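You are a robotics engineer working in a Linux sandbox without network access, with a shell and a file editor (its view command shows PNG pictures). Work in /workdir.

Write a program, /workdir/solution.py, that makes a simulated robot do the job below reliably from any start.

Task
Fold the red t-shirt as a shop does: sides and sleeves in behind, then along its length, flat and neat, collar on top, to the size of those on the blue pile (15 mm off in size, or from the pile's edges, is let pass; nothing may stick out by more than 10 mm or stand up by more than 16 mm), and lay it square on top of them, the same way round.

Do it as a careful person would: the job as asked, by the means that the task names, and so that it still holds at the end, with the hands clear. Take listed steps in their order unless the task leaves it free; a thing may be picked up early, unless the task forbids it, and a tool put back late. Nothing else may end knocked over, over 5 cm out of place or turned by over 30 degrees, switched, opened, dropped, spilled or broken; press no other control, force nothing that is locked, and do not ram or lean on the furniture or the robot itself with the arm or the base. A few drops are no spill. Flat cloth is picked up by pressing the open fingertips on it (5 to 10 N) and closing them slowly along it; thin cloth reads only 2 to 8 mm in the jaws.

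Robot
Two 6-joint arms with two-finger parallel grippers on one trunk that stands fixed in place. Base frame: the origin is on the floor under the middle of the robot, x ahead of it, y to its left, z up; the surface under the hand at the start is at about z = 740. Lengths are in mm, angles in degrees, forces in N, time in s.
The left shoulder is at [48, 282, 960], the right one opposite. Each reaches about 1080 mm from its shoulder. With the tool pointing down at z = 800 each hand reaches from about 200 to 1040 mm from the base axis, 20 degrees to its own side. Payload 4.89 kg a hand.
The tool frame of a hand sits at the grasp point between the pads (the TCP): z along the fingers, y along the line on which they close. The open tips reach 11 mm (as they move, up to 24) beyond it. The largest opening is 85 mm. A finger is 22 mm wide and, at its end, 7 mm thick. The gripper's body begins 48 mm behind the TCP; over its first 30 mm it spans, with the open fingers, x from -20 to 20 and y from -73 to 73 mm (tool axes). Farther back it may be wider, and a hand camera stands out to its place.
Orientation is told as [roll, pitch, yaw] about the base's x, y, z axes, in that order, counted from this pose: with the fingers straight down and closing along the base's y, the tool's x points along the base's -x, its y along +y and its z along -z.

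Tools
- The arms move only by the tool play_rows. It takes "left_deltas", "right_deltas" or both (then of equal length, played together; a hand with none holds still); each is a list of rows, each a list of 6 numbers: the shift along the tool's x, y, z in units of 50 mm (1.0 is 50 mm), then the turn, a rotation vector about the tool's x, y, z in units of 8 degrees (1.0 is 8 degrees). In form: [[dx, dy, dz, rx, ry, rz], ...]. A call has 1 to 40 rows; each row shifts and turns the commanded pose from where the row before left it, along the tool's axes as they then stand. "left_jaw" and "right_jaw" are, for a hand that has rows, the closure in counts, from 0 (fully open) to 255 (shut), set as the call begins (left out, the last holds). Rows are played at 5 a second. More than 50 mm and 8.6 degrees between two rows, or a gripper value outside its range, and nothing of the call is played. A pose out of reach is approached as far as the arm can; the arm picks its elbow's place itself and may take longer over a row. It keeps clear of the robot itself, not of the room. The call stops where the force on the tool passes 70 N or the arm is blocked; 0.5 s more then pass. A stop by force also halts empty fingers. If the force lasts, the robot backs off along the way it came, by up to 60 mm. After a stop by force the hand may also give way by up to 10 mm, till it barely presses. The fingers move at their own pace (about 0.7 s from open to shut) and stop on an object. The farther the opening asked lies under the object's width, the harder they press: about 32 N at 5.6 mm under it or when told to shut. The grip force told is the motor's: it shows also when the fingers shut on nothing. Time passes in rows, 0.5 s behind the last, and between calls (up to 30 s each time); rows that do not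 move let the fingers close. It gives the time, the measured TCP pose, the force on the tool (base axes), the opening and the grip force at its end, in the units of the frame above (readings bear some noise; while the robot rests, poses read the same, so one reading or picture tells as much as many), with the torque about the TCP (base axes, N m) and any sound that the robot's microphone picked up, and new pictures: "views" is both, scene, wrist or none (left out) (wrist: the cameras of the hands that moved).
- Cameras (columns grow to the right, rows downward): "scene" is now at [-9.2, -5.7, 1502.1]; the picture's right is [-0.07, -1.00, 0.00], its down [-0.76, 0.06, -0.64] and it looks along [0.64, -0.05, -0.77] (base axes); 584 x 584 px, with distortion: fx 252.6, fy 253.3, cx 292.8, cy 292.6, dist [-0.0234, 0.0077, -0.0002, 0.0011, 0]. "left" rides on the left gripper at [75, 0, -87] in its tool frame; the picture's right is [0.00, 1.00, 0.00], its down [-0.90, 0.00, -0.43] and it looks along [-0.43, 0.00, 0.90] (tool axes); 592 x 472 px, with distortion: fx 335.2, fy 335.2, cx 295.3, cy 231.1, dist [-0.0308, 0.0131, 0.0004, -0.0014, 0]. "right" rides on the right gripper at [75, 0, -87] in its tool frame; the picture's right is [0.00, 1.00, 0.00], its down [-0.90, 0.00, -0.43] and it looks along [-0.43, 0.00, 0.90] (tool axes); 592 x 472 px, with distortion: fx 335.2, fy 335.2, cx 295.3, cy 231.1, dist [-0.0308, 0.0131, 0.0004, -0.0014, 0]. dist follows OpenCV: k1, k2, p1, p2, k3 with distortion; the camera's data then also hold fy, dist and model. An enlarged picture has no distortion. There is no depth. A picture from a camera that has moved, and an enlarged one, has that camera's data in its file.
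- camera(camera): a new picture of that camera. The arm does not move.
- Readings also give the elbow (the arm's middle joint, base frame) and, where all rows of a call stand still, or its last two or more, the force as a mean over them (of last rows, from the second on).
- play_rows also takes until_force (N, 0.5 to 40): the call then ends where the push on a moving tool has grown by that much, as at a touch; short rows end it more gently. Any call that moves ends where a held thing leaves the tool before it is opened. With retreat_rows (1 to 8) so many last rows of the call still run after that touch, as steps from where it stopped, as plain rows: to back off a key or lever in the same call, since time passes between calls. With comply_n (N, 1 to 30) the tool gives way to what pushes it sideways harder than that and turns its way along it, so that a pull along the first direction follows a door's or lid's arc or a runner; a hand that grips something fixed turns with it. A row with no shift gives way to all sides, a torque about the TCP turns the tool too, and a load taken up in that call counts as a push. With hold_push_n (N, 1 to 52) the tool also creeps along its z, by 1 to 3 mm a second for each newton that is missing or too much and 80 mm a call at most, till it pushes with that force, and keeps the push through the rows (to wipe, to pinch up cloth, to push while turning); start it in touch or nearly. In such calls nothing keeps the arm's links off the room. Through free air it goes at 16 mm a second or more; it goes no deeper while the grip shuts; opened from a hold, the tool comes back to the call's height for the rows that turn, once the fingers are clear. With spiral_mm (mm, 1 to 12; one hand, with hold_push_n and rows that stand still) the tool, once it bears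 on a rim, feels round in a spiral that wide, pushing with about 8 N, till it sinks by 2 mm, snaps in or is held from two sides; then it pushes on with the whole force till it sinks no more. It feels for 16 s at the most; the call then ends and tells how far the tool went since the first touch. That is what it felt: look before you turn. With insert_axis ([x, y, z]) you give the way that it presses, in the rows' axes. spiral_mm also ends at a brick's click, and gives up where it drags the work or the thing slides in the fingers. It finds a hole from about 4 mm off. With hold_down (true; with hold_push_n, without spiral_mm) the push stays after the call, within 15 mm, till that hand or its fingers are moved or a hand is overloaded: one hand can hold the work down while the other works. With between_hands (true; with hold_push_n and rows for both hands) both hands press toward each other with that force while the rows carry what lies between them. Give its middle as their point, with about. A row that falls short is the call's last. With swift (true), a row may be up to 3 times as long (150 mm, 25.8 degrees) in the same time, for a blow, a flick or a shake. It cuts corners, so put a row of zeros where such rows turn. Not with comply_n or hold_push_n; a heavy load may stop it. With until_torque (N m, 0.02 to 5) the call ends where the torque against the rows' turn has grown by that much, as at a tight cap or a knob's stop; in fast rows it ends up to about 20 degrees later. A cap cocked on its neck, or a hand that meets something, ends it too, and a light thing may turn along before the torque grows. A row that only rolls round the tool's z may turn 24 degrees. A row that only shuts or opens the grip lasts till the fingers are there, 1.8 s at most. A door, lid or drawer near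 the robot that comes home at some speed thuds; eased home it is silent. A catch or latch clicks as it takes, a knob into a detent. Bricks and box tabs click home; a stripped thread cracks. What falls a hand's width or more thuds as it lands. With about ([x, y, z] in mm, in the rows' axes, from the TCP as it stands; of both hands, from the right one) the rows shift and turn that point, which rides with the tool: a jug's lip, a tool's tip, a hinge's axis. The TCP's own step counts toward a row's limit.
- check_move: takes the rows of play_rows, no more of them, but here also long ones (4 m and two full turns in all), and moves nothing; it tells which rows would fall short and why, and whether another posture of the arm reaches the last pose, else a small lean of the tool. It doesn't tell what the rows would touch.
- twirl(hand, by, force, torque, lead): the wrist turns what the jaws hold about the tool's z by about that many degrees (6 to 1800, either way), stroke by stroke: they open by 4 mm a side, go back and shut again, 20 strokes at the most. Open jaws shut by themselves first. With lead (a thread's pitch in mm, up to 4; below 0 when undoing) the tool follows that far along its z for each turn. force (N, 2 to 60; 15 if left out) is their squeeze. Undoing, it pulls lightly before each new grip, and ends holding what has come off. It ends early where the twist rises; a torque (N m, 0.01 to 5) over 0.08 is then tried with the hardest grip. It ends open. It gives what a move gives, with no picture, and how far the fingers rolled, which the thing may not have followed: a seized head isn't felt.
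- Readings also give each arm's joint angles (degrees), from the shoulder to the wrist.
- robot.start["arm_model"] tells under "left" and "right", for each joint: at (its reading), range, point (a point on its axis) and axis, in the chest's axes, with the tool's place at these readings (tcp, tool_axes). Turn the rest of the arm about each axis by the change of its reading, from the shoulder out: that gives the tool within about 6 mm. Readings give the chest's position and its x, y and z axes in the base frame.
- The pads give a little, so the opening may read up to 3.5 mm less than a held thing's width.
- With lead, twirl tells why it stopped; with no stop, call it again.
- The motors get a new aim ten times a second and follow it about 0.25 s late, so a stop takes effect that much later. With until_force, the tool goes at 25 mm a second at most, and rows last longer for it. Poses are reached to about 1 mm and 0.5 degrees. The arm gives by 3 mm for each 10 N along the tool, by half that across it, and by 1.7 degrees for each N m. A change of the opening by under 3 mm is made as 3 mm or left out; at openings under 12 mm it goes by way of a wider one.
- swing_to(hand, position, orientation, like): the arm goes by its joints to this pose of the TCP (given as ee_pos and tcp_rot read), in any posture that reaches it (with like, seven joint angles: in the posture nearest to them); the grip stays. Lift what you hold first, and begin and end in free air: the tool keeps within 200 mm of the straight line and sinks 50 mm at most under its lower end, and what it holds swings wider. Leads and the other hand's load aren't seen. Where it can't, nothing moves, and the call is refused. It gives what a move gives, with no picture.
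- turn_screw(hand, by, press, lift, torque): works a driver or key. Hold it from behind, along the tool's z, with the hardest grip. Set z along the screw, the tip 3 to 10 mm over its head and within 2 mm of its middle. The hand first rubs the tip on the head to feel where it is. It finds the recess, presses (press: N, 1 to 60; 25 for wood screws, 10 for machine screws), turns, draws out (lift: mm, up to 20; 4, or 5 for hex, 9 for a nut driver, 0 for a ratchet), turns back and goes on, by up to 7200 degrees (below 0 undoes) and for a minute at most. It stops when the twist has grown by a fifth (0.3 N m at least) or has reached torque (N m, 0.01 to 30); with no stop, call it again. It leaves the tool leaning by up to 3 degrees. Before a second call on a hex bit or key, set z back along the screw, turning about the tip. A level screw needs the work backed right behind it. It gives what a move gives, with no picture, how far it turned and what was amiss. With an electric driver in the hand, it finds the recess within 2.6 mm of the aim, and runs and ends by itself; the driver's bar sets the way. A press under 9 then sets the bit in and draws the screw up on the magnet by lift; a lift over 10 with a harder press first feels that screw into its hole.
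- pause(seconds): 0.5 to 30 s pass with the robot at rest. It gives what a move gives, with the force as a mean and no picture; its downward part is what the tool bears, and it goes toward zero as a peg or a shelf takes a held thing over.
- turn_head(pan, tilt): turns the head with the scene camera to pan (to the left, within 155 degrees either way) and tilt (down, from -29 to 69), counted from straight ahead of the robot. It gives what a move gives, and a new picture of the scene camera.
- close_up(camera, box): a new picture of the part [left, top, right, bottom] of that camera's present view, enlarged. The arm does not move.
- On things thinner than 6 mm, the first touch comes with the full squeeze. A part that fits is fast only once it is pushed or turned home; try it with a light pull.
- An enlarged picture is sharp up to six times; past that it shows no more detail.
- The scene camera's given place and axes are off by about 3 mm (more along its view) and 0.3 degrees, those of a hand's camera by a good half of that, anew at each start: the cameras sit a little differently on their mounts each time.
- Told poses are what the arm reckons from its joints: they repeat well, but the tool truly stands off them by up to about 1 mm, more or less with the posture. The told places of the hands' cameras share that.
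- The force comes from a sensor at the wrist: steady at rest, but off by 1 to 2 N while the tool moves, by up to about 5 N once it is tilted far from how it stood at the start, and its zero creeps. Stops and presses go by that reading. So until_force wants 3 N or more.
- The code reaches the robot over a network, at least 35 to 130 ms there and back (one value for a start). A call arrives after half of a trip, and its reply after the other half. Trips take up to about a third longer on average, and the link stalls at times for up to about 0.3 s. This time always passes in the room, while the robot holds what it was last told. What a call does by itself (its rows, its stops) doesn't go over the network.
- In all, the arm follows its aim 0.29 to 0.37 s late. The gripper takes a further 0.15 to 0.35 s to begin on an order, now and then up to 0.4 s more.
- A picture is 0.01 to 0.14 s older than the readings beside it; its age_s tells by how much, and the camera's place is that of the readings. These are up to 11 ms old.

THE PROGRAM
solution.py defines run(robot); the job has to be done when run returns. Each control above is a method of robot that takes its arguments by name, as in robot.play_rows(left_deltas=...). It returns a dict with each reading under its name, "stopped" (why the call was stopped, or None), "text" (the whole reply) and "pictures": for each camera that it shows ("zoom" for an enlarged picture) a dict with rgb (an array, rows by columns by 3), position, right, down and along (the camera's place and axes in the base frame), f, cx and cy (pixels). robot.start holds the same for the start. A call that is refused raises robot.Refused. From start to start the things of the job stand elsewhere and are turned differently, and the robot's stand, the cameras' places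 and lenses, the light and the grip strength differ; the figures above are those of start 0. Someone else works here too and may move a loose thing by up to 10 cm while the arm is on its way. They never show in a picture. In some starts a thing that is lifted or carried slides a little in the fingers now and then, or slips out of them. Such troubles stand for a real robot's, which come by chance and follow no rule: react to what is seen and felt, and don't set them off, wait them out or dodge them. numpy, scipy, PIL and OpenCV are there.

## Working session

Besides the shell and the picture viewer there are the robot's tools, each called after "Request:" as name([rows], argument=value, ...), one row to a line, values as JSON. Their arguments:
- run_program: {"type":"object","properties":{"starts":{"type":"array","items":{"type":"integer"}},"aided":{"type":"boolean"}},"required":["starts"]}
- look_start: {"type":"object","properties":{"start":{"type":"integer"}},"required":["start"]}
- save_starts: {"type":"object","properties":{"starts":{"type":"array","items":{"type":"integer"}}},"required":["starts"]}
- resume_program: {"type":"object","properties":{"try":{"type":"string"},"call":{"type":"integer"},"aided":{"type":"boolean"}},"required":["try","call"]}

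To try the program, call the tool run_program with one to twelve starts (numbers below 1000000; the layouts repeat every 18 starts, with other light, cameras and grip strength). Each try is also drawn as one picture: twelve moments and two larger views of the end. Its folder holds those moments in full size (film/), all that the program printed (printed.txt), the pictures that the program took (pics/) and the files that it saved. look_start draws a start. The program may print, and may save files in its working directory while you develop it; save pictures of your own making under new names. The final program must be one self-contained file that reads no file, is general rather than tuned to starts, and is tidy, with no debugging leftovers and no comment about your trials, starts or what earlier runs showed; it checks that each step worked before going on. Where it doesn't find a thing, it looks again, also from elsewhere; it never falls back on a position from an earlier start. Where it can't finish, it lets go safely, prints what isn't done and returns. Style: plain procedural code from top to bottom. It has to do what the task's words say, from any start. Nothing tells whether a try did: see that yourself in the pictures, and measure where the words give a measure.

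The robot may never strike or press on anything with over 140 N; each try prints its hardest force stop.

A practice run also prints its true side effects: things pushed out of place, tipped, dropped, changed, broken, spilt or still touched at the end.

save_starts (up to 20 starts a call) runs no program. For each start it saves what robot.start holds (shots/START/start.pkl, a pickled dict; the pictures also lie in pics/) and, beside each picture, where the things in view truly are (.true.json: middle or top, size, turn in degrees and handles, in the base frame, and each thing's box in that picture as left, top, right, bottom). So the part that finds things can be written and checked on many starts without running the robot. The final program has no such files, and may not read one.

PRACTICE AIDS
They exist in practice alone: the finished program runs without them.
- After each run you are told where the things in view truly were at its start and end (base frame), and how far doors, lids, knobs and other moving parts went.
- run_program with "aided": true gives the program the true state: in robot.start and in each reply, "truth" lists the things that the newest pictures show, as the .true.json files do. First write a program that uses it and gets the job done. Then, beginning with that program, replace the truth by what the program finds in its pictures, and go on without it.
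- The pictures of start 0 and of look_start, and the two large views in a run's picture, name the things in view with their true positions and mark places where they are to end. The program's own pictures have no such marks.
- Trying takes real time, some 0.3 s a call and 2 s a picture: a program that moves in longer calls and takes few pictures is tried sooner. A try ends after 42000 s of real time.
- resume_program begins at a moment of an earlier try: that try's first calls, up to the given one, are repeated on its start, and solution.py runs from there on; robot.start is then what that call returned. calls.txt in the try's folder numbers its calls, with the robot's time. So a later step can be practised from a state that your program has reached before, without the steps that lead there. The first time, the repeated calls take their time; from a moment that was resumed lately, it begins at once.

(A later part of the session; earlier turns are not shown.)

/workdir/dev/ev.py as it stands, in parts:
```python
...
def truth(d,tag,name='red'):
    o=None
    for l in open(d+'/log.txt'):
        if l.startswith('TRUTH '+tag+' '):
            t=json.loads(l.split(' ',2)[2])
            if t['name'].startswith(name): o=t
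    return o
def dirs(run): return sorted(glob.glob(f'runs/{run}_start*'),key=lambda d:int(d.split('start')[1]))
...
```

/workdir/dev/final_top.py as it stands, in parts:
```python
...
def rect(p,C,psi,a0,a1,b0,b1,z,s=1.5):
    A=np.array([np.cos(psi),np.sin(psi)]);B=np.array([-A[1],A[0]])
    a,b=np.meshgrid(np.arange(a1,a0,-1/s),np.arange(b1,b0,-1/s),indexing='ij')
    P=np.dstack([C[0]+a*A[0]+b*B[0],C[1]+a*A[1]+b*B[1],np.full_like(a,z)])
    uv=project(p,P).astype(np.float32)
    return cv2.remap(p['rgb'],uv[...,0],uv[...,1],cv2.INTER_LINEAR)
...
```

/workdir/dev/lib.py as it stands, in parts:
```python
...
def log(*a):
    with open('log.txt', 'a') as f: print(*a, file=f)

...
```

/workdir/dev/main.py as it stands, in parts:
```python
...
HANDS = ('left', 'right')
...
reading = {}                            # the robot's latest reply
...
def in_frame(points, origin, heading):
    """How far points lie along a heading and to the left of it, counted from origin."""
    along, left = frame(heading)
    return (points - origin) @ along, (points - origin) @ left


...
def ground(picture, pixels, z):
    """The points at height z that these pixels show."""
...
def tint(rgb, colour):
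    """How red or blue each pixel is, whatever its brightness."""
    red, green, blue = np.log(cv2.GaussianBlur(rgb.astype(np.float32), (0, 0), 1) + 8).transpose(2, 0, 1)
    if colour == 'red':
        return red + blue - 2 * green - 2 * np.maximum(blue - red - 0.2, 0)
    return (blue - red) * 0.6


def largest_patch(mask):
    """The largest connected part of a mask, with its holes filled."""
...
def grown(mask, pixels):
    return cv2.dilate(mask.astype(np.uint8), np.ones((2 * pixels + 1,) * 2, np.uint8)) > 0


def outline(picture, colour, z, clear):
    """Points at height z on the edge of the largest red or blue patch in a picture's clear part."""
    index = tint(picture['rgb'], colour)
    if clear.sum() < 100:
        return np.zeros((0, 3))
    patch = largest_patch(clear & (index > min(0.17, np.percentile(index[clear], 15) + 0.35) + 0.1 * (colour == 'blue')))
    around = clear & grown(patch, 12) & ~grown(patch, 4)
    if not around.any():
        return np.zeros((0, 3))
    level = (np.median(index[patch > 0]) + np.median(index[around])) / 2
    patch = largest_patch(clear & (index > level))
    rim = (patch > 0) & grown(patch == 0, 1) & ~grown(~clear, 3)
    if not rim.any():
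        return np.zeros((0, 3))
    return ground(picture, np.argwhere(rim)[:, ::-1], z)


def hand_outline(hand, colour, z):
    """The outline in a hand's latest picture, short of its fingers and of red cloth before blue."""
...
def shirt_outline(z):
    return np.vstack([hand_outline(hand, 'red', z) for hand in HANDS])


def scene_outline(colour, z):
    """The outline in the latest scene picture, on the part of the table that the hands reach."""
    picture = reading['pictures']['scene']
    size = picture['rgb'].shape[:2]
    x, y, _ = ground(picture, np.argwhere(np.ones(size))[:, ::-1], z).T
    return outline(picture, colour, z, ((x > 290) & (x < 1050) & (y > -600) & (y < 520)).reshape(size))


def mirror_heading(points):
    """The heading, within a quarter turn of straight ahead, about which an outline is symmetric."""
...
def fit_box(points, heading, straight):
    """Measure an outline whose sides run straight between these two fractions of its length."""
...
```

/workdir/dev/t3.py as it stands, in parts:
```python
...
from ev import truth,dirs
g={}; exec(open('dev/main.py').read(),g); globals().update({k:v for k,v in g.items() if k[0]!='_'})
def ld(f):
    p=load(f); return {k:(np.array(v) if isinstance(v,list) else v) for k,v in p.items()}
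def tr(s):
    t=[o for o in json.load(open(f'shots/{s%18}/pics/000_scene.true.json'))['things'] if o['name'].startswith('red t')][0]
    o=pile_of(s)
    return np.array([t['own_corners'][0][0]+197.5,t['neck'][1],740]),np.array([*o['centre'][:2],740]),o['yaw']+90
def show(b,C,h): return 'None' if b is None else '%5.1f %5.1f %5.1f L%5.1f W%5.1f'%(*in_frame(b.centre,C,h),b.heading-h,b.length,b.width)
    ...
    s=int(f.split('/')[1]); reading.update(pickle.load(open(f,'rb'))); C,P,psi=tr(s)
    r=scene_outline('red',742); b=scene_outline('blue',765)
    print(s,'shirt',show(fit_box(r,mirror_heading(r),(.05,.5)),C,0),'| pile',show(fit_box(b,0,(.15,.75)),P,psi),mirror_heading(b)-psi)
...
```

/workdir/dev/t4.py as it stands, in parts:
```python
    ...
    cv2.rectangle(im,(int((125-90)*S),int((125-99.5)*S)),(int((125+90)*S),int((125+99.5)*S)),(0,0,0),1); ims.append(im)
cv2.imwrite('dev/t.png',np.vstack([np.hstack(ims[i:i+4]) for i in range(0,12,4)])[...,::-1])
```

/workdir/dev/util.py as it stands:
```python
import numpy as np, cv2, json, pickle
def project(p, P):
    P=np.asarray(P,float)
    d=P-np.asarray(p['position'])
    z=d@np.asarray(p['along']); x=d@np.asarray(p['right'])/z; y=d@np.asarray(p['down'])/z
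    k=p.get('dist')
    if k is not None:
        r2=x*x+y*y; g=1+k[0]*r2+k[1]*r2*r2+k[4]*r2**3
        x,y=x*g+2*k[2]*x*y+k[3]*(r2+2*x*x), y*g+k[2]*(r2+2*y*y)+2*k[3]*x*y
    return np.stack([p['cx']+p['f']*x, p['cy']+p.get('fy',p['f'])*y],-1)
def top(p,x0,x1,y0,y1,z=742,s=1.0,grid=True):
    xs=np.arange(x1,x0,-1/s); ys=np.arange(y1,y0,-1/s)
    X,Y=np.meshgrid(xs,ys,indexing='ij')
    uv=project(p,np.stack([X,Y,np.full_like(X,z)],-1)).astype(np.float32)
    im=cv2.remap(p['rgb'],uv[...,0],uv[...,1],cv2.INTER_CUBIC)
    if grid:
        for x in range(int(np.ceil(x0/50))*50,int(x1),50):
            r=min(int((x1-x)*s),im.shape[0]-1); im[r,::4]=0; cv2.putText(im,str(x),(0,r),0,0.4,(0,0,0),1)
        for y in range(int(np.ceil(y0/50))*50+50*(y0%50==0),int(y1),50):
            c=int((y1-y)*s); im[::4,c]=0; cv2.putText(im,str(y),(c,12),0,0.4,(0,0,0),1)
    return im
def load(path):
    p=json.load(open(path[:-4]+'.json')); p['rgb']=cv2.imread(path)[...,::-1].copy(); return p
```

```bash
cd /workdir; python3 - <<'EOF'
s=open('dev/main.py').read()
s=s.replace("""    patch = largest_patch(clear & (index > min(0.17, np.percentile(index[clear], 15) + 0.35) + 0.1 * (colour == 'blue')))
""","""    low, middle, high = np.percentile(index[clear], [15, 50, 98])
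    patch = largest_patch(clear & (index > (min(0.17, low + 0.35) if colour == 'red' else (middle + high) / 2)))
""")
s=s.replace('''def scene_outline(colour, z):
    """The outline in the latest scene picture, on the part of the table that the hands reach."""
    picture = reading['pictures']['scene']
    size = picture['rgb'].shape[:2]
    x, y, _ = ground(picture, np.argwhere(np.ones(size))[:, ::-1], z).T
    return outline(picture, colour, z, ((x > 290) & (x < 1050) & (y > -600) & (y < 520)).reshape(size))
''','''def scene_outline(colour, z, near):
    """The outline in the latest scene picture, within the hands' reach and, if given, near a box."""
    picture = reading['pictures']['scene']
    size = picture['rgb'].shape[:2]
    x, y, _ = ground(picture, np.argwhere(np.ones(size))[:, ::-1], z).T
    clear = (x > 290) & (x < 1050) & (y > -600) & (y < 520)
    if near:
        clear &= np.hypot(x - near.centre[0], y - near.centre[1]) < near.length + 70
    return outline(picture, colour, z, clear.reshape(size))
''')
open('dev/main.py','w').write(s)
s=open('dev/t3.py').read().replace("scene_outline('red',742)","scene_outline('red',742,None)").replace("scene_outline('blue',765)","scene_outline('blue',765,None)")
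open('dev/t3.py','w').write(s)
EOF
python3 dev/t3.py
cat > dev/t6.py <<'EOF'
from t3 import *
def res(box,pts): 
    if len(pts)==0: return 'none'
    d=cKDTree(box.points[:,:2]).query(pts[:,:2])[0]; return 'n%d p50 %.1f p70 %.1f'%(len(pts),*np.percentile(d,[50,70]))
def pics(d,tag,cams=HANDS): reading['pictures']={h:ld(f'{d}/my_{tag}_{h}.png') for h in cams}
for d in dirs('005'):
    s=int(d.split('start')[1]); C,P,psi=tr(s)
    pics(d,'survey'); pile=fit_box(hand_outline('right','blue',772),0,(.25,.8))
    reading.update(pickle.load(open(f'shots/{s}/start.pkl','rb'))); s0=fit_box(scene_outline('blue',765,pile),0,(.15,.75))
    pics(d,'far',HANDS+('scene',)); s1=fit_box(scene_outline('blue',765,pile),0,(.15,.75))
    far=res(pile,np.vstack([hand_outline(h,'blue',772) for h in HANDS]))
    pics(d,'flap'); W=np.array([C[0]-47.5,C[1]+72,740]); u,v=in_frame(hand_outline('right','red',743),W,65)
    k=(u>-190)&(u<-140); e=np.percentile(v[k],90)+90
    t=truth(d,'flap'); et=in_frame(np.array(t['own_corners'][1]),W,65)[1]+90
    pics(d,'strip'); st=fit_box(shirt_outline(746),65,(.05,.8))
    pics(d,'hover2'); 
    print(s,'far',far,'| scene diff',show(s1,s0.centre,s0.heading),'| e %.1f true %.1f'%(e,et),'| strip',show(st,W,65),'| hov',res(st,shirt_outline(746)))
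EOF
python3 dev/t6.py; grep -h "^strip [-0-9]" runs/005_start{0,1,2,3,4,5,6,7,8,9,10,11}/log.txt | awk '{printf "%.1f %.1f %.1f W%.1f L%.1f\n",$2,$3,$4,$5,$6}'; cat dev/see.py | sed -n 30,80p
```

```text
0 shirt  -1.7   5.6   1.0 L389.6 W292.7 | pile  -1.2   8.1   0.3 L193.9 W178.0 2.0
1 shirt  12.3   1.8   0.2 L394.6 W298.5 | pile   8.6   0.2  -1.2 L199.1 W179.8 0.0
2 shirt -10.7   2.9  -0.1 L386.5 W293.8 | pile -10.2   8.7   0.0 L197.7 W178.7 0.0
3 shirt  -7.5   4.9   0.8 L383.4 W292.2 | pile  -3.0   7.7   1.4 L192.2 W180.1 2.0
4 shirt   9.6   1.5   0.2 L394.3 W297.5 | pile   6.9   2.4  -0.7 L199.1 W178.7 -1.0
5 shirt   3.4   4.2   0.7 L394.4 W298.5 | pile   0.8   4.4   0.5 L199.0 W179.3 0.0
6 shirt   4.3   1.1  -0.2 L396.4 W297.6 | pile   1.5   2.2   0.7 L198.3 W181.0 0.0
7 shirt   5.6  -3.0  -0.3 L393.4 W296.9 | pile  -0.4  -1.1  -1.2 L199.9 W178.3 -1.0
8 shirt   6.0  -4.6  -0.5 L397.2 W299.0 | pile   3.5  -3.3  -0.5 L201.2 W182.7 0.0
9 shirt   4.0  -5.1   0.9 L394.1 W297.3 | pile   5.7  -5.6   0.1 L201.0 W179.2 0.0
10 shirt  -1.8   0.1   0.2 L390.1 W296.3 | pile  -2.9   3.2   0.2 L196.7 W179.3 0.0
11 shirt   1.6   7.4   0.5 L394.3 W298.5 | pile  -1.6   9.0  -0.7 L198.4 W178.1 -1.0
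12 shirt   3.8   3.6   0.1 L393.6 W293.5 | pile  -0.4   4.6   0.3 L197.6 W182.5 0.0
13 shirt   8.0   5.7   0.1 L397.8 W298.7 | pile   5.6   5.5   0.1 L198.4 W180.6 0.0
14 shirt   8.3   6.3   0.4 L392.7 W295.0 | pile   6.6   9.1  -0.3 L199.2 W176.1 -1.0
15 shirt   7.4   1.2  -0.2 L392.6 W295.7 | pile   4.7   5.0  -0.0 L198.9 W176.0 0.0
16 shirt   4.5   5.9   0.2 L394.7 W296.9 | pile   2.2   6.8  -0.1 L196.2 W177.2 1.0
17 shirt  -3.9   5.0   0.2 L389.2 W295.9 | pile  -5.8   7.7  -0.7 L199.5 W176.3 0.0
0 shirt  -1.0  -1.6  -0.1 L399.5 W298.7 sh 375.5 reach 237.1 | pile  -4.1  -1.8  -0.4 L192.0 W168.3 0.0
1 shirt   0.0   1.7   0.0 L398.2 W298.3 sh 375.2 reach 235.9 | pile  -1.8  -0.0  -0.4 L191.6 W168.4 0.0
2 shirt   1.2  -0.7  -0.1 L398.6 W293.0 sh 376.3 reach 236.2 | pile  -0.3  -2.4  -0.6 L189.7 W165.8 0.0
3 shirt   2.5  -0.2  -0.1 L396.8 W299.3 sh 376.9 reach 238.0 | pile   1.7  -1.0  -0.4 L192.2 W168.4 0.0
4 shirt   0.1  -0.1  -0.1 L397.4 W297.7 sh 375.0 reach 235.9 | pile  -0.9  -1.0   0.2 L191.8 W168.4 -1.0
5 shirt   0.3   0.7   0.1 L397.1 W299.6 sh 375.7 reach 239.4 | pile  -0.5  -0.8  -0.4 L191.3 W169.1 0.0
6 shirt   1.7   0.7   0.1 L398.2 W299.4 sh 376.6 reach 239.3 | pile  -1.3  -0.8  -0.1 L192.0 W168.5 0.0
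7 shirt   0.7  -1.7  -0.1 L395.4 W294.9 sh 374.3 reach 235.6 | pile   1.1  -2.4  -1.2 L189.5 W166.4 -1.0
8 shirt   0.3   0.2  -0.2 L395.7 W293.6 sh 374.0 reach 235.3 | pile  -0.0  -0.7  -1.1 L190.0 W166.2 -2.0
9 shirt   0.5  -0.4  -0.1 L401.8 W296.1 sh 377.6 reach 239.8 | pile  -2.8  -2.3  -0.2 L191.0 W167.1 0.0
10 shirt   0.4   1.3  -0.1 L396.9 W295.9 sh 375.7 reach 235.6 | pile  -2.3  -0.6  -0.4 L190.3 W166.9 0.0
11 shirt  -0.7   1.7  -0.2 L397.4 W296.2 sh 373.6 reach 237.9 | pile  -1.7   1.7  -0.9 L190.9 W167.2 -1.0
0 far n441 p50 8.8 p70 10.0 | scene diff   1.3  -0.0  -0.2 L196.4 W176.6 | e -127.8 true 35.3 | strip   3.5 -15.8   1.0 L393.3 W170.3 | hov n1979 p50 2.1 p70 8.0
1 far n409 p50 7.4 p70 8.3 | scene diff   1.7  -0.3  -0.3 L202.3 W178.6 | e 52.6 true 29.5 | strip   0.1 -21.9   0.4 L391.2 W171.1 | hov n1917 p50 2.7 p70 5.2
2 far n583 p50 4.7 p70 8.8 | scene diff  -1.3  -0.0  -0.6 L194.7 W178.2 | e 48.2 true 41.5 | strip   2.7 -15.3   0.4 L394.9 W168.3 | hov n2068 p50 2.5 p70 7.9
3 far n517 p50 2.1 p70 8.8 | scene diff   0.2   0.0  -0.0 L192.0 W179.5 | e 46.2 true 40.6 | strip   5.8 -16.1   0.2 L394.6 W171.2 | hov n1696 p50 1.4 p70 3.2
4 far n498 p50 5.9 p70 11.0 | scene diff  -0.2  -0.2  -0.0 L199.1 W178.5 | e 48.0 true 38.3 | strip   1.0 -21.2  -0.1 L397.1 W170.6 | hov n1879 p50 1.2 p70 4.5
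5 far n659 p50 3.6 p70 9.1 | scene diff  -0.0  -0.3   0.1 L199.7 W180.4 | e 47.9 true 38.9 | strip   1.8 -16.1   0.4 L394.8 W172.9 | hov n1978 p50 1.7 p70 7.6
6 far n416 p50 5.5 p70 10.0 | scene diff   0.5  -0.4  -0.4 L198.9 W180.0 | e 49.0 true 40.6 | strip   2.3 -16.8   0.4 L397.4 W171.6 | hov n1798 p50 3.3 p70 5.4
7 far n558 p50 4.7 p70 10.0 | scene diff  -0.1   0.1  -0.2 L199.7 W177.8 | e -118.7 true 38.8 | strip   1.1 -15.7   1.0 L391.4 W170.0 | hov n1913 p50 1.5 p70 3.3
8 far n546 p50 6.2 p70 11.0 | scene diff   0.3  -0.1   0.2 L200.2 W181.9 | e -119.7 true 41.5 | strip   1.8 -14.5   0.1 L390.3 W167.7 | hov n2152 p50 1.9 p70 9.2
9 far n501 p50 10.6 p70 13.7 | scene diff   0.3  -0.6  -0.3 L201.8 W179.1 | e 43.9 true 40.2 | strip   3.1 -14.0   0.5 L396.2 W168.6 | hov n1661 p50 2.0 p70 4.0
10 far n478 p50 6.2 p70 10.1 | scene diff   0.5  -0.1  -0.1 L197.8 W178.1 | e 51.2 true 40.2 | strip   1.6 -15.0   0.0 L396.0 W168.7 | hov n2056 p50 3.1 p70 8.8
11 far n586 p50 5.9 p70 9.9 | scene diff   0.8  -0.2   0.1 L196.5 W177.4 | e -109.3 true 39.7 | strip   3.3 -15.3  -0.4 L396.5 W170.3 | hov n1847 p50 2.8 p70 4.4
3.1 3.1 66.1 W167.8 L392.1
0.1 2.4 65.4 W168.5 L390.6
1.6 0.3 65.4 W168.8 L393.6
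4.3 0.4 65.2 W171.2 L393.7
-0.1 -1.8 64.9 W170.5 L394.6
0.7 0.4 65.4 W173.2 L393.5
0.9 1.3 65.3 W171.9 L395.2
1.0 -0.0 66.0 W170.5 L390.7
2.5 -0.4 65.1 W167.2 L389.5
0.8 0.5 65.6 W168.7 L395.4
1.4 2.6 65.1 W168.7 L393.2
2.1 0.9 64.5 W170.6 L394.5
    for _ in range(2):
        d, n = frame(th)
        u, v = (pts - C[:2]) @ d[:2], (pts - C[:2]) @ n[:2]
        body = (u > -180) & (u < 140)
        lines = [np.polyfit(u[body & (s * v > 60)], v[body & (s * v > 60)], 1) for s in (1, -1)]
        hem = np.median(u[(u < -170) & (abs(v) < 60)])
        top = np.max(u[abs(v) < 70])
        C = C + d * (hem + 195) + n * (lines[0][1] + lines[1][1]) / 2
        th += np.degrees(lines[0][0] + lines[1][0]) / 2
    return C, th, lines[0][1] - lines[1][1], top - hem, (lines[0][0] - lines[1][0]) * 390
```

```bash
cd /workdir; cat > dev/t7.py <<'EOF'
from t3 import *
ims=[]
for d in dirs('005'):
    s=int(d.split('start')[1]); C,P,psi=tr(s)
    p=ld(f'{d}/my_flap_right.png'); reading['pictures']={'right':p}
    W=np.array([C[0]-47.5,C[1]+72,740]); pts=hand_outline('right','red',743); u,v=in_frame(pts,W,65)
    S=1.4; im=rect(p,W,np.radians(65),-260,-60,-260,40,743,S)
    for a,c in zip(u,v):
        if -259<a<-61 and -259<c<39: im[int((-60-a)*S),int((40-c)*S)]=(0,0,255)
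    t=truth(d,'flap'); a,c=in_frame(np.array(t['own_corners'][1]),W,65); cv2.circle(im,(int((40-c)*S),int((-60-a)*S)),4,(0,0,0),1)
    cv2.putText(im,'%d z%d'%(s,t['own_corners'][1][2]),(3,18),0,0.6,(0,0,0),2); ims.append(im)
cv2.imwrite('dev/t.png',np.vstack([np.hstack(ims[i:i+4]) for i in range(0,12,4)])[...,::-1])
EOF
python3 dev/t7.py
```

```text
(no output)
```

View /workdir/dev/t.png

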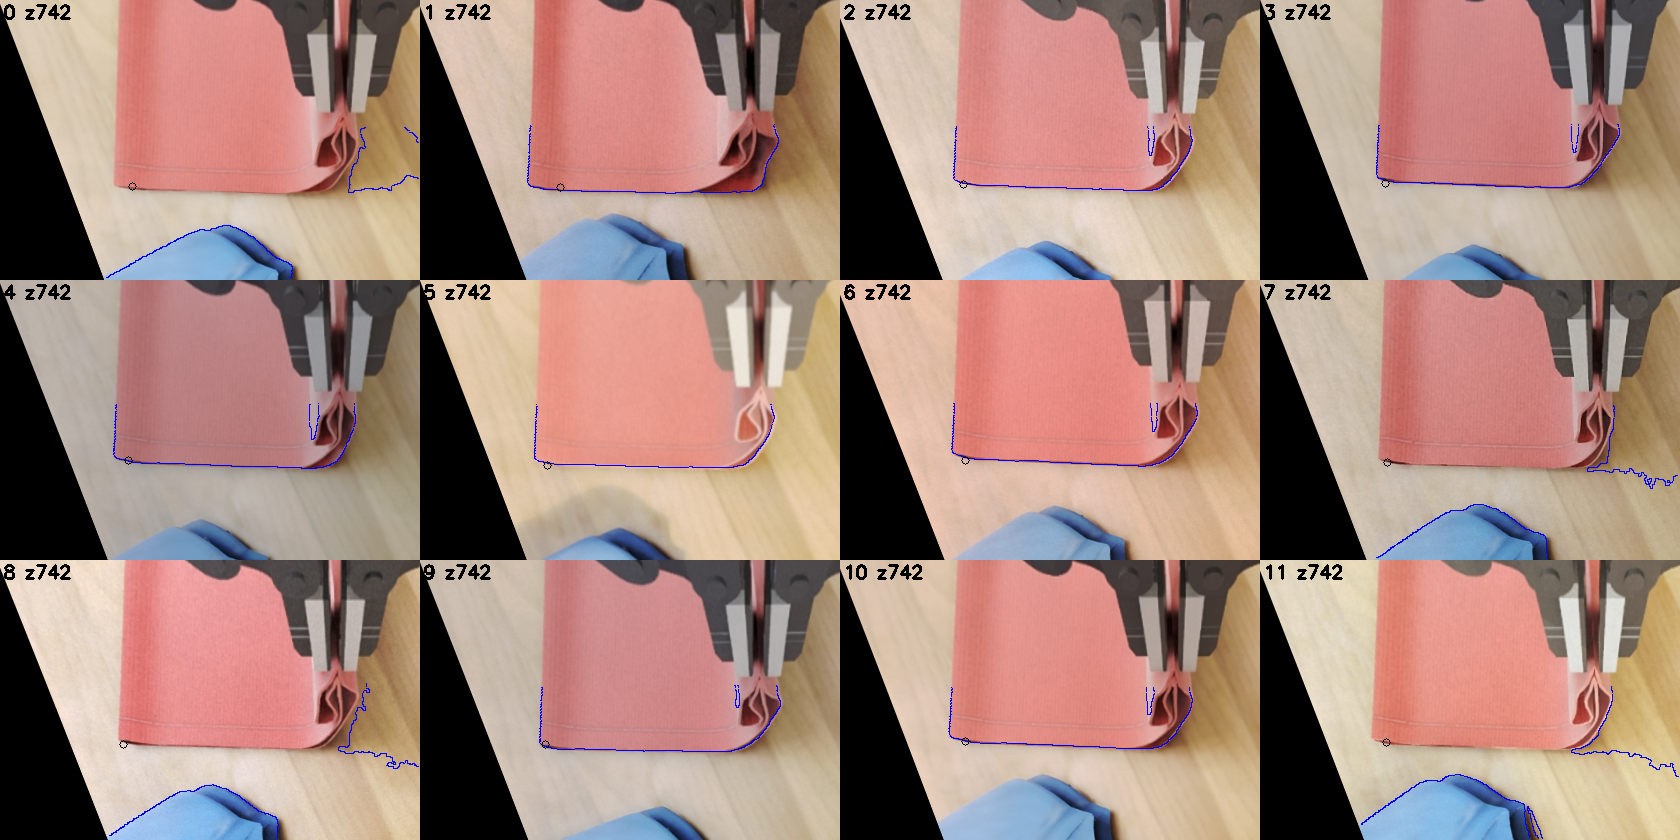

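Request:
save_starts(starts=[100,101,102,103,104,105,106,107,108,109,110,111,112,113,114,115,116,117,118,119])

```text
shots/100: start.pkl, pics/000_scene.true.json, pics/000_right.true.json, pics/000_left.true.json
shots/101: start.pkl, pics/000_scene.true.json, pics/000_right.true.json, pics/000_left.true.json
shots/102: start.pkl, pics/000_scene.true.json, pics/000_right.true.json, pics/000_left.true.json
shots/103: start.pkl, pics/000_scene.true.json, pics/000_right.true.json, pics/000_left.true.json
shots/104: start.pkl, pics/000_scene.true.json, pics/000_right.true.json, pics/000_left.true.json
shots/105: start.pkl, pics/000_scene.true.json, pics/000_right.true.json, pics/000_left.true.json
shots/106: start.pkl, pics/000_scene.true.json, pics/000_right.true.json, pics/000_left.true.json
shots/107: start.pkl, pics/000_scene.true.json, pics/000_right.true.json, pics/000_left.true.json
shots/108: start.pkl, pics/000_scene.true.json, pics/000_right.true.json, pics/000_left.true.json
shots/109: start.pkl, pics/000_scene.true.json, pics/000_right.true.json, pics/000_left.true.json
shots/110: start.pkl, pics/000_scene.true.json, pics/000_right.true.json, pics/000_left.true.json
shots/111: start.pkl, pics/000_scene.true.json, pics/000_right.true.json, pics/000_left.true.json
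shots/112: start.pkl, pics/000_scene.true.json, pics/000_right.true.json, pics/000_left.true.json
shots/113: start.pkl, pics/000_scene.true.json, pics/000_right.true.json, pics/000_left.true.json
shots/114: start.pkl, pics/000_scene.true.json, pics/000_right.true.json, pics/000_left.true.json
shots/115: start.pkl, pics/000_scene.true.json, pics/000_right.true.json, pics/000_left.true.json
shots/116: start.pkl, pics/000_scene.true.json, pics/000_right.true.json, pics/000_left.true.json
shots/117: start.pkl, pics/000_scene.true.json, pics/000_right.true.json, pics/000_left.true.json
shots/118: start.pkl, pics/000_scene.true.json, pics/000_right.true.json, pics/000_left.true.json
shots/119: start.pkl, pics/000_scene.true.json, pics/000_right.true.json, pics/000_left.true.json
```

Request:
save_starts(starts=[120,121,122,123,124,125,126,127,128,129,130,131,132,133,134,135,136,137,138,139])

```text
shots/120: start.pkl, pics/000_scene.true.json, pics/000_right.true.json, pics/000_left.true.json
shots/121: start.pkl, pics/000_scene.true.json, pics/000_right.true.json, pics/000_left.true.json
shots/122: start.pkl, pics/000_scene.true.json, pics/000_right.true.json, pics/000_left.true.json
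shots/123: start.pkl, pics/000_scene.true.json, pics/000_right.true.json, pics/000_left.true.json
shots/124: start.pkl, pics/000_scene.true.json, pics/000_right.true.json, pics/000_left.true.json
shots/125: start.pkl, pics/000_scene.true.json, pics/000_right.true.json, pics/000_left.true.json
shots/126: start.pkl, pics/000_scene.true.json, pics/000_right.true.json, pics/000_left.true.json
shots/127: start.pkl, pics/000_scene.true.json, pics/000_right.true.json, pics/000_left.true.json
shots/128: start.pkl, pics/000_scene.true.json, pics/000_right.true.json, pics/000_left.true.json
shots/129: start.pkl, pics/000_scene.true.json, pics/000_right.true.json, pics/000_left.true.json
shots/130: start.pkl, pics/000_scene.true.json, pics/000_right.true.json, pics/000_left.true.json
shots/131: start.pkl, pics/000_scene.true.json, pics/000_right.true.json, pics/000_left.true.json
shots/132: start.pkl, pics/000_scene.true.json, pics/000_right.true.json, pics/000_left.true.json
shots/133: start.pkl, pics/000_scene.true.json, pics/000_right.true.json, pics/000_left.true.json
shots/134: start.pkl, pics/000_scene.true.json, pics/000_right.true.json, pics/000_left.true.json
shots/135: start.pkl, pics/000_scene.true.json, pics/000_right.true.json, pics/000_left.true.json
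shots/136: start.pkl, pics/000_scene.true.json, pics/000_right.true.json, pics/000_left.true.json
shots/137: start.pkl, pics/000_scene.true.json, pics/000_right.true.json, pics/000_left.true.json
shots/138: start.pkl, pics/000_scene.true.json, pics/000_right.true.json, pics/000_left.true.json
shots/139: start.pkl, pics/000_scene.true.json, pics/000_right.true.json, pics/000_left.true.json
```

```bash
cd /workdir; cat > dev/t8.py <<'EOF'
from t3 import *
R=[];ims=[]
for f in sorted(glob.glob('shots/*/start.pkl'),key=lambda f:int(f.split('/')[1])):
    s=int(f.split('/')[1]); st=pickle.load(open(f,'rb')); C,P,psi=tr(s)
    th=json.load(open(f'shots/{s}/pics/000_scene.true.json'))['things']
    t=[o for o in th if o['name'].startswith('red t')][0]; o=max((o for o in th if o['name'].startswith('folded blue')),key=lambda o:o['centre'][2])
    assert abs(t['neck'][1]-C[1])<1 and abs(o['centre'][0]-P[0])<1 and abs(o['yaw']+90-psi)<.6,(s,o,P,psi)
    for cam,p in st['pictures'].items():
        size=p['rgb'].shape[:2]; x,y,_=ground(p,np.argwhere(np.ones(size))[:,::-1],742).T
        u,v=x-C[0],y-C[1]; ok=np.ones(size,bool)
        if cam!='scene': ok[250:]=False
        red=(((u>-180)&(u<-30)&(abs(v)<135))|((u>-30)&(u<130)&(abs(v)>70)&(abs(v)<135))).reshape(size)&ok
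        wood=(((u>-180)&(u<0)&(v>170)&(v<250))|((u>60)&(u<180)&(v<-250)&(v>-350))).reshape(size)&ok
        idx=tint(p['rgb'],'red')
        R.append((s,cam,np.percentile(idx[red],10) if red.sum()>300 else np.nan,np.percentile(idx[wood],90) if wood.sum()>300 else np.nan))
    reading.update(st); r=scene_outline('red',742,None); b=scene_outline('blue',765,None)
    a,b=fit_box(r,mirror_heading(r),(.05,.5)),fit_box(b,0,(.15,.75))
    if a is None or b is None or np.linalg.norm(a.centre-C)>16 or np.linalg.norm(b.centre-P)>16 or abs(b.heading-psi)>2 or abs(b.width-179)>6: print(s,show(a,C,0),'|',show(b,P,psi))
for cam in ('scene','left','right'):
    a=sorted((round(r[2],2),r[0]) for r in R if r[1]==cam and r[2]==r[2]); b=sorted((round(r[3],2),r[0]) for r in R if r[1]==cam and r[3]==r[3])
    print(cam,len(a),'red low',[(float(x),y) for x,y in a[:5]],len(b),'wood high',[(float(x),y) for x,y in b[-5:]])
EOF
python3 dev/t8.py
```

```text
Traceback (most recent call last):
  File "/workdir/dev/t8.py", line 7, in <module>
    assert abs(t['neck'][1]-C[1])<1 and abs(o['centre'][0]-P[0])<1 and abs(o['yaw']+90-psi)<.6,(s,o,P,psi)
           ^^^^^^^^^^^^^^^^^^^^^^^^^^^^^^^^^^^^^^^^^^^^^^^^^^^^^^^^^^^^^^^^^^^^^^^^^^^^^^^^^^^
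AssertionError: (108, {'name': 'folded blue t-shirt', 'centre': [503.0, -330.0, 770.0], 'size': [180.0, 199.0, 20.0], 'yaw': -92.0, 'tilt': 0, 'foot_top_z': [760.0, 781.0], 'box': [328, 240, 396, 293]}, array([ 504., -330.,  740.]), -2.0)
```

```bash
cd /workdir; sed -i "s/^    assert abs.*$/    if not (abs(t['neck'][1]-C[1])<1.5 and np.abs(o['centre'][:2]-P[:2]).max()<1.5 and abs(o['yaw']+90-psi)<1.1): print('differs',s,o['centre'],P,psi,o['yaw'])/" dev/t8.py; python3 dev/t8.py
```

```text
129   6.6   1.5   0.1 L398.5 W299.3 |   3.4   0.5   0.9 L197.6 W185.1
scene 58 red low [(0.3400000035762787, 5), (0.3400000035762787, 121), (0.3400000035762787, 126), (0.3499999940395355, 103), (0.3499999940395355, 123)] 58 wood high [(-0.07999999821186066, 134), (-0.07000000029802322, 104), (-0.07000000029802322, 122), (-0.05999999865889549, 139), (-0.05000000074505806, 129)]
left 58 red low [(0.12999999523162842, 123), (0.27000001072883606, 5), (0.28999999165534973, 103), (0.30000001192092896, 6), (0.3100000023841858, 133)] 58 wood high [(0.009999999776482582, 122), (0.009999999776482582, 125), (0.019999999552965164, 105), (0.019999999552965164, 134), (0.029999999329447746, 139)]
right 58 red low [(0.23000000417232513, 124), (0.25999999046325684, 103), (0.2800000011920929, 5), (0.2800000011920929, 120), (0.2800000011920929, 126)] 39 wood high [(-0.03999999910593033, 121), (-0.029999999329447746, 129), (-0.019999999552965164, 109), (-0.019999999552965164, 113), (0.009999999776482582, 6)]
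```

```bash
cd /workdir; cat > dev/t9.py <<'EOF'
from t3 import *
rows=[]
for s,cam in ((123,'left'),(124,'right'),(103,'right')):
    p=pickle.load(open(f'shots/{s}/start.pkl','rb'))['pictures'][cam]
    idx=tint(p['rgb'],'red'); h=cv2.applyColorMap(np.clip((idx+.2)*300,0,255).astype(np.uint8),cv2.COLORMAP_JET)[...,::-1]
    r,g,b=np.log(cv2.GaussianBlur(p['rgb'].astype(np.float32),(0,0),1)+8).transpose(2,0,1)
    rows.append(np.hstack([p['rgb'][:300],h[:300]]))
cv2.imwrite('dev/t.png',np.vstack(rows)[...,::-1])
EOF
python3 dev/t9.py
```

```text
(no output)
```

View /workdir/dev/t.png

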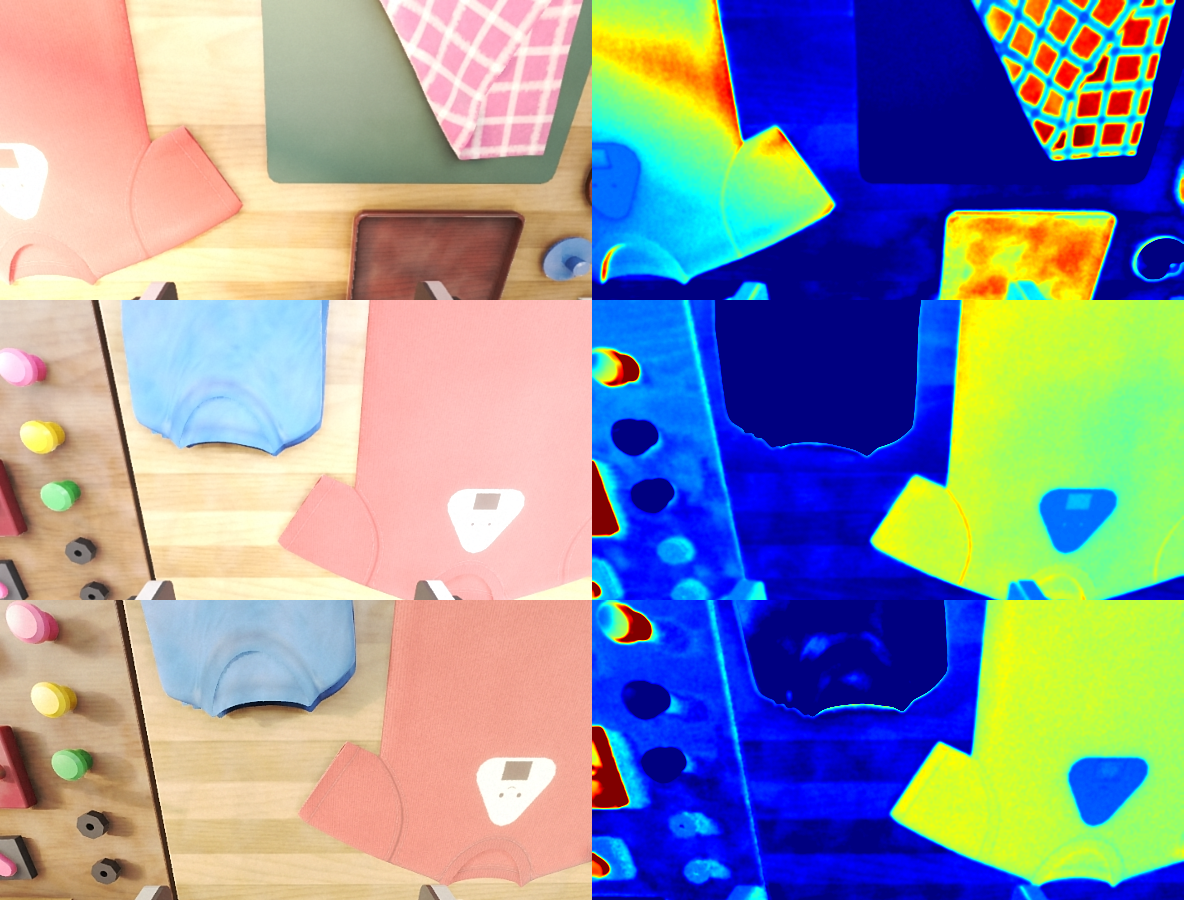

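```bash
cd /workdir; cat > dev/t10.py <<'EOF'
from t3 import *
def mk(first,frac,q,it,norm):
    def f(p,clear):
        r,g,b=np.log(cv2.GaussianBlur(p['rgb'].astype(np.float32),(0,0),1)+8).transpose(2,0,1)
        index=r+b-2*g-2*np.maximum(b-r-.2,0)
        if norm: index=index*(0.45+norm)/(np.maximum(np.maximum(r,g),b)-np.minimum(np.minimum(r,g),b)+norm)
        patch=largest_patch(clear&(index>first))
        for _ in range(it):
            around=clear&grown(patch,14)&~grown(patch,4)
            lo=np.percentile(index[around],q); level=lo+frac*(np.median(index[patch>0])-lo)
            patch=largest_patch(clear&(index>level))
        rim=(patch>0)&grown(patch==0,1)&~grown(~clear,3)
        return ground(p,np.argwhere(rim)[:,::-1],743)
    return f
half=np.array([(0,0),(0,150),(230,150),(215,185),(306,231),(395,51),(387,30),(385,0)],float)
poly=np.vstack([half,half[::-1]*[1,-1]]); dense=np.vstack([a+(b-a)*np.linspace(0,1,400)[:,None] for a,b in zip(poly[:-1],poly[1:])]); T=cKDTree(dense)
data=[]
for f in sorted(glob.glob('shots/*/start.pkl'),key=lambda f:int(f.split('/')[1])):
    s=int(f.split('/')[1]); st=pickle.load(open(f,'rb'))
    for cam in HANDS: data.append((s,cam,st['pictures'][cam]))
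for d in dirs('005'):
    for cam in HANDS: data.append((int(d.split('start')[1]),'h'+cam,ld(f'{d}/my_hover1_{cam}.png')))
for name,a in dict(mid=(.17,.5,50,1,0),third=(.17,.35,50,2,0),t2=(.15,.4,35,2,0),n1=(.2,.5,50,2,.15),n2=(.2,.42,50,2,.15),n3=(.2,.42,50,2,.3)).items():
    f=mk(*a); E=[]
    for s,cam,p in data:
        C=tr(s)[0]; clear=np.zeros(p['rgb'].shape[:2],bool); clear[1:250,1:-1]=True
        pts=f(p,clear); uv=pts[:,:2]-C[:2]+[197.5,0]
        uv=uv[~((abs(uv[:,1])<55)&(uv[:,0]>215)&(uv[:,0]<325))]
        E.append((round(float(np.percentile(T.query(uv)[0],97)),1),s,cam))
    E.sort(); print(name,'median',E[len(E)//2][0],E[-7:])
EOF
python3 dev/t10.py
```

```text
mid median 7.9 [(12.2, 5, 'hleft'), (12.2, 9, 'hleft'), (12.3, 0, 'left'), (12.6, 9, 'right'), (12.8, 122, 'left'), (12.9, 102, 'right'), (97.5, 123, 'left')]
third median 8.5 [(13.0, 9, 'right'), (13.2, 122, 'left'), (13.6, 102, 'right'), (55.5, 123, 'left'), (303.1, 109, 'left'), (378.1, 127, 'left'), (381.1, 16, 'left')]
t2 median 8.4 [(12.7, 0, 'left'), (13.0, 9, 'right'), (13.1, 122, 'left'), (13.3, 102, 'right'), (53.1, 123, 'left'), (377.9, 127, 'left'), (381.0, 16, 'left')]
n1 median 8.0 [(12.6, 9, 'right'), (12.6, 16, 'right'), (13.0, 102, 'right'), (54.5, 123, 'left'), (375.8, 109, 'left'), (378.1, 127, 'left'), (380.8, 16, 'left')]
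n2 median 8.4 [(12.9, 9, 'right'), (13.0, 16, 'right'), (13.6, 102, 'right'), (56.5, 123, 'left'), (375.8, 109, 'left'), (377.7, 127, 'left'), (381.0, 16, 'left')]
n3 median 8.3 [(12.8, 122, 'left'), (12.9, 9, 'right'), (13.6, 102, 'right'), (55.3, 123, 'left'), (375.8, 109, 'left'), (378.1, 127, 'left'), (381.0, 16, 'left')]
```

```bash
cd /workdir; cat > dev/t11.py <<'EOF'
from t3 import *
half=np.array([(0,0),(0,150),(230,150),(215,185),(306,231),(395,51),(387,30),(385,0)],float)
poly=np.vstack([half,half[::-1]*[1,-1]])
M=np.zeros((700,700),np.uint8); cv2.fillPoly(M,[(poly[:,::-1]+[350,150]).astype(np.int32)],1)
IN=cv2.erode(M,np.ones((25,25),np.uint8)); IN[150+205:150+335,290:410]=0; OUT=grown(M,35)&~grown(M,14)
data=[]
for f in sorted(glob.glob('shots/*/start.pkl'),key=lambda f:int(f.split('/')[1])):
    s=int(f.split('/')[1]); st=pickle.load(open(f,'rb'))
    for cam in HANDS: data.append((s,cam,st['pictures'][cam]))
for d in dirs('005'):
    for cam in HANDS: data.append((int(d.split('start')[1]),'h'+cam,ld(f'{d}/my_hover1_{cam}.png')))
A=[];B=[]
for s,cam,p in data:
    C=tr(s)[0]; px=np.argwhere(np.ones((250,592)))[::7]; P=ground(p,px[:,::-1],742)
    i=np.clip((P[:,0]-C[0]+197.5+150).astype(int),0,699); j=np.clip((P[:,1]-C[1]+350).astype(int),0,699)
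    c=cv2.GaussianBlur(p['rgb'].astype(np.float32),(0,0),1)[px[:,0],px[:,1]]
    A.append(c[IN[i,j]>0]); b=c[OUT[i,j]]; B.append(b[b[:,0]>b[:,2]+10])
A=np.vstack(A);B=np.vstack(B); np.savez('dev/cols.npz',A=A,B=B)
def ix(c): r,g,b=np.log(c+8).T; return r+b-2*g
for lo in range(60,256,15):
    a=ix(A[(A[:,1]>=lo)&(A[:,1]<lo+15)]); b=ix(B[(B[:,1]>=lo)&(B[:,1]<lo+15)])
    print(lo,len(a),np.percentile(a,[.2,2,50]).round(2) if len(a) else '',len(b),np.percentile(b,[50,98,99.8]).round(2) if len(b) else '')
EOF
python3 dev/t11.py
```

```text
60 130 [0.63 0.64 0.67] 201 [0.04 0.24 0.28]
75 2092 [0.49 0.52 0.6 ] 228 [-0.06  0.14  0.22]
90 9100 [0.39 0.44 0.5 ] 220 [-0.13  0.09  0.14]
105 36381 [0.34 0.35 0.44] 323 [-0.18  0.07  0.11]
120 119728 [0.31 0.33 0.41] 822 [-0.12  0.05  0.12]
135 236739 [0.29 0.31 0.39] 3089 [-0.1   0.01  0.12]
150 204560 [0.27 0.28 0.37] 12477 [-0.11  0.    0.04]
165 83586 [0.23 0.26 0.34] 26546 [-0.09 -0.    0.02]
180 22423 [0.16 0.2  0.29] 47325 [-0.08  0.01  0.05]
195 2364 [0.08 0.09 0.23] 54484 [-0.06  0.04  0.06]
210 217 [0.02 0.03 0.07] 27869 [-0.04  0.03  0.05]
225 34 [-0.01 -0.01  0.01] 10772 [-0.05  0.01  0.03]
240 0  2272 [-0.07 -0.01  0.  ]
255 0  0 
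```

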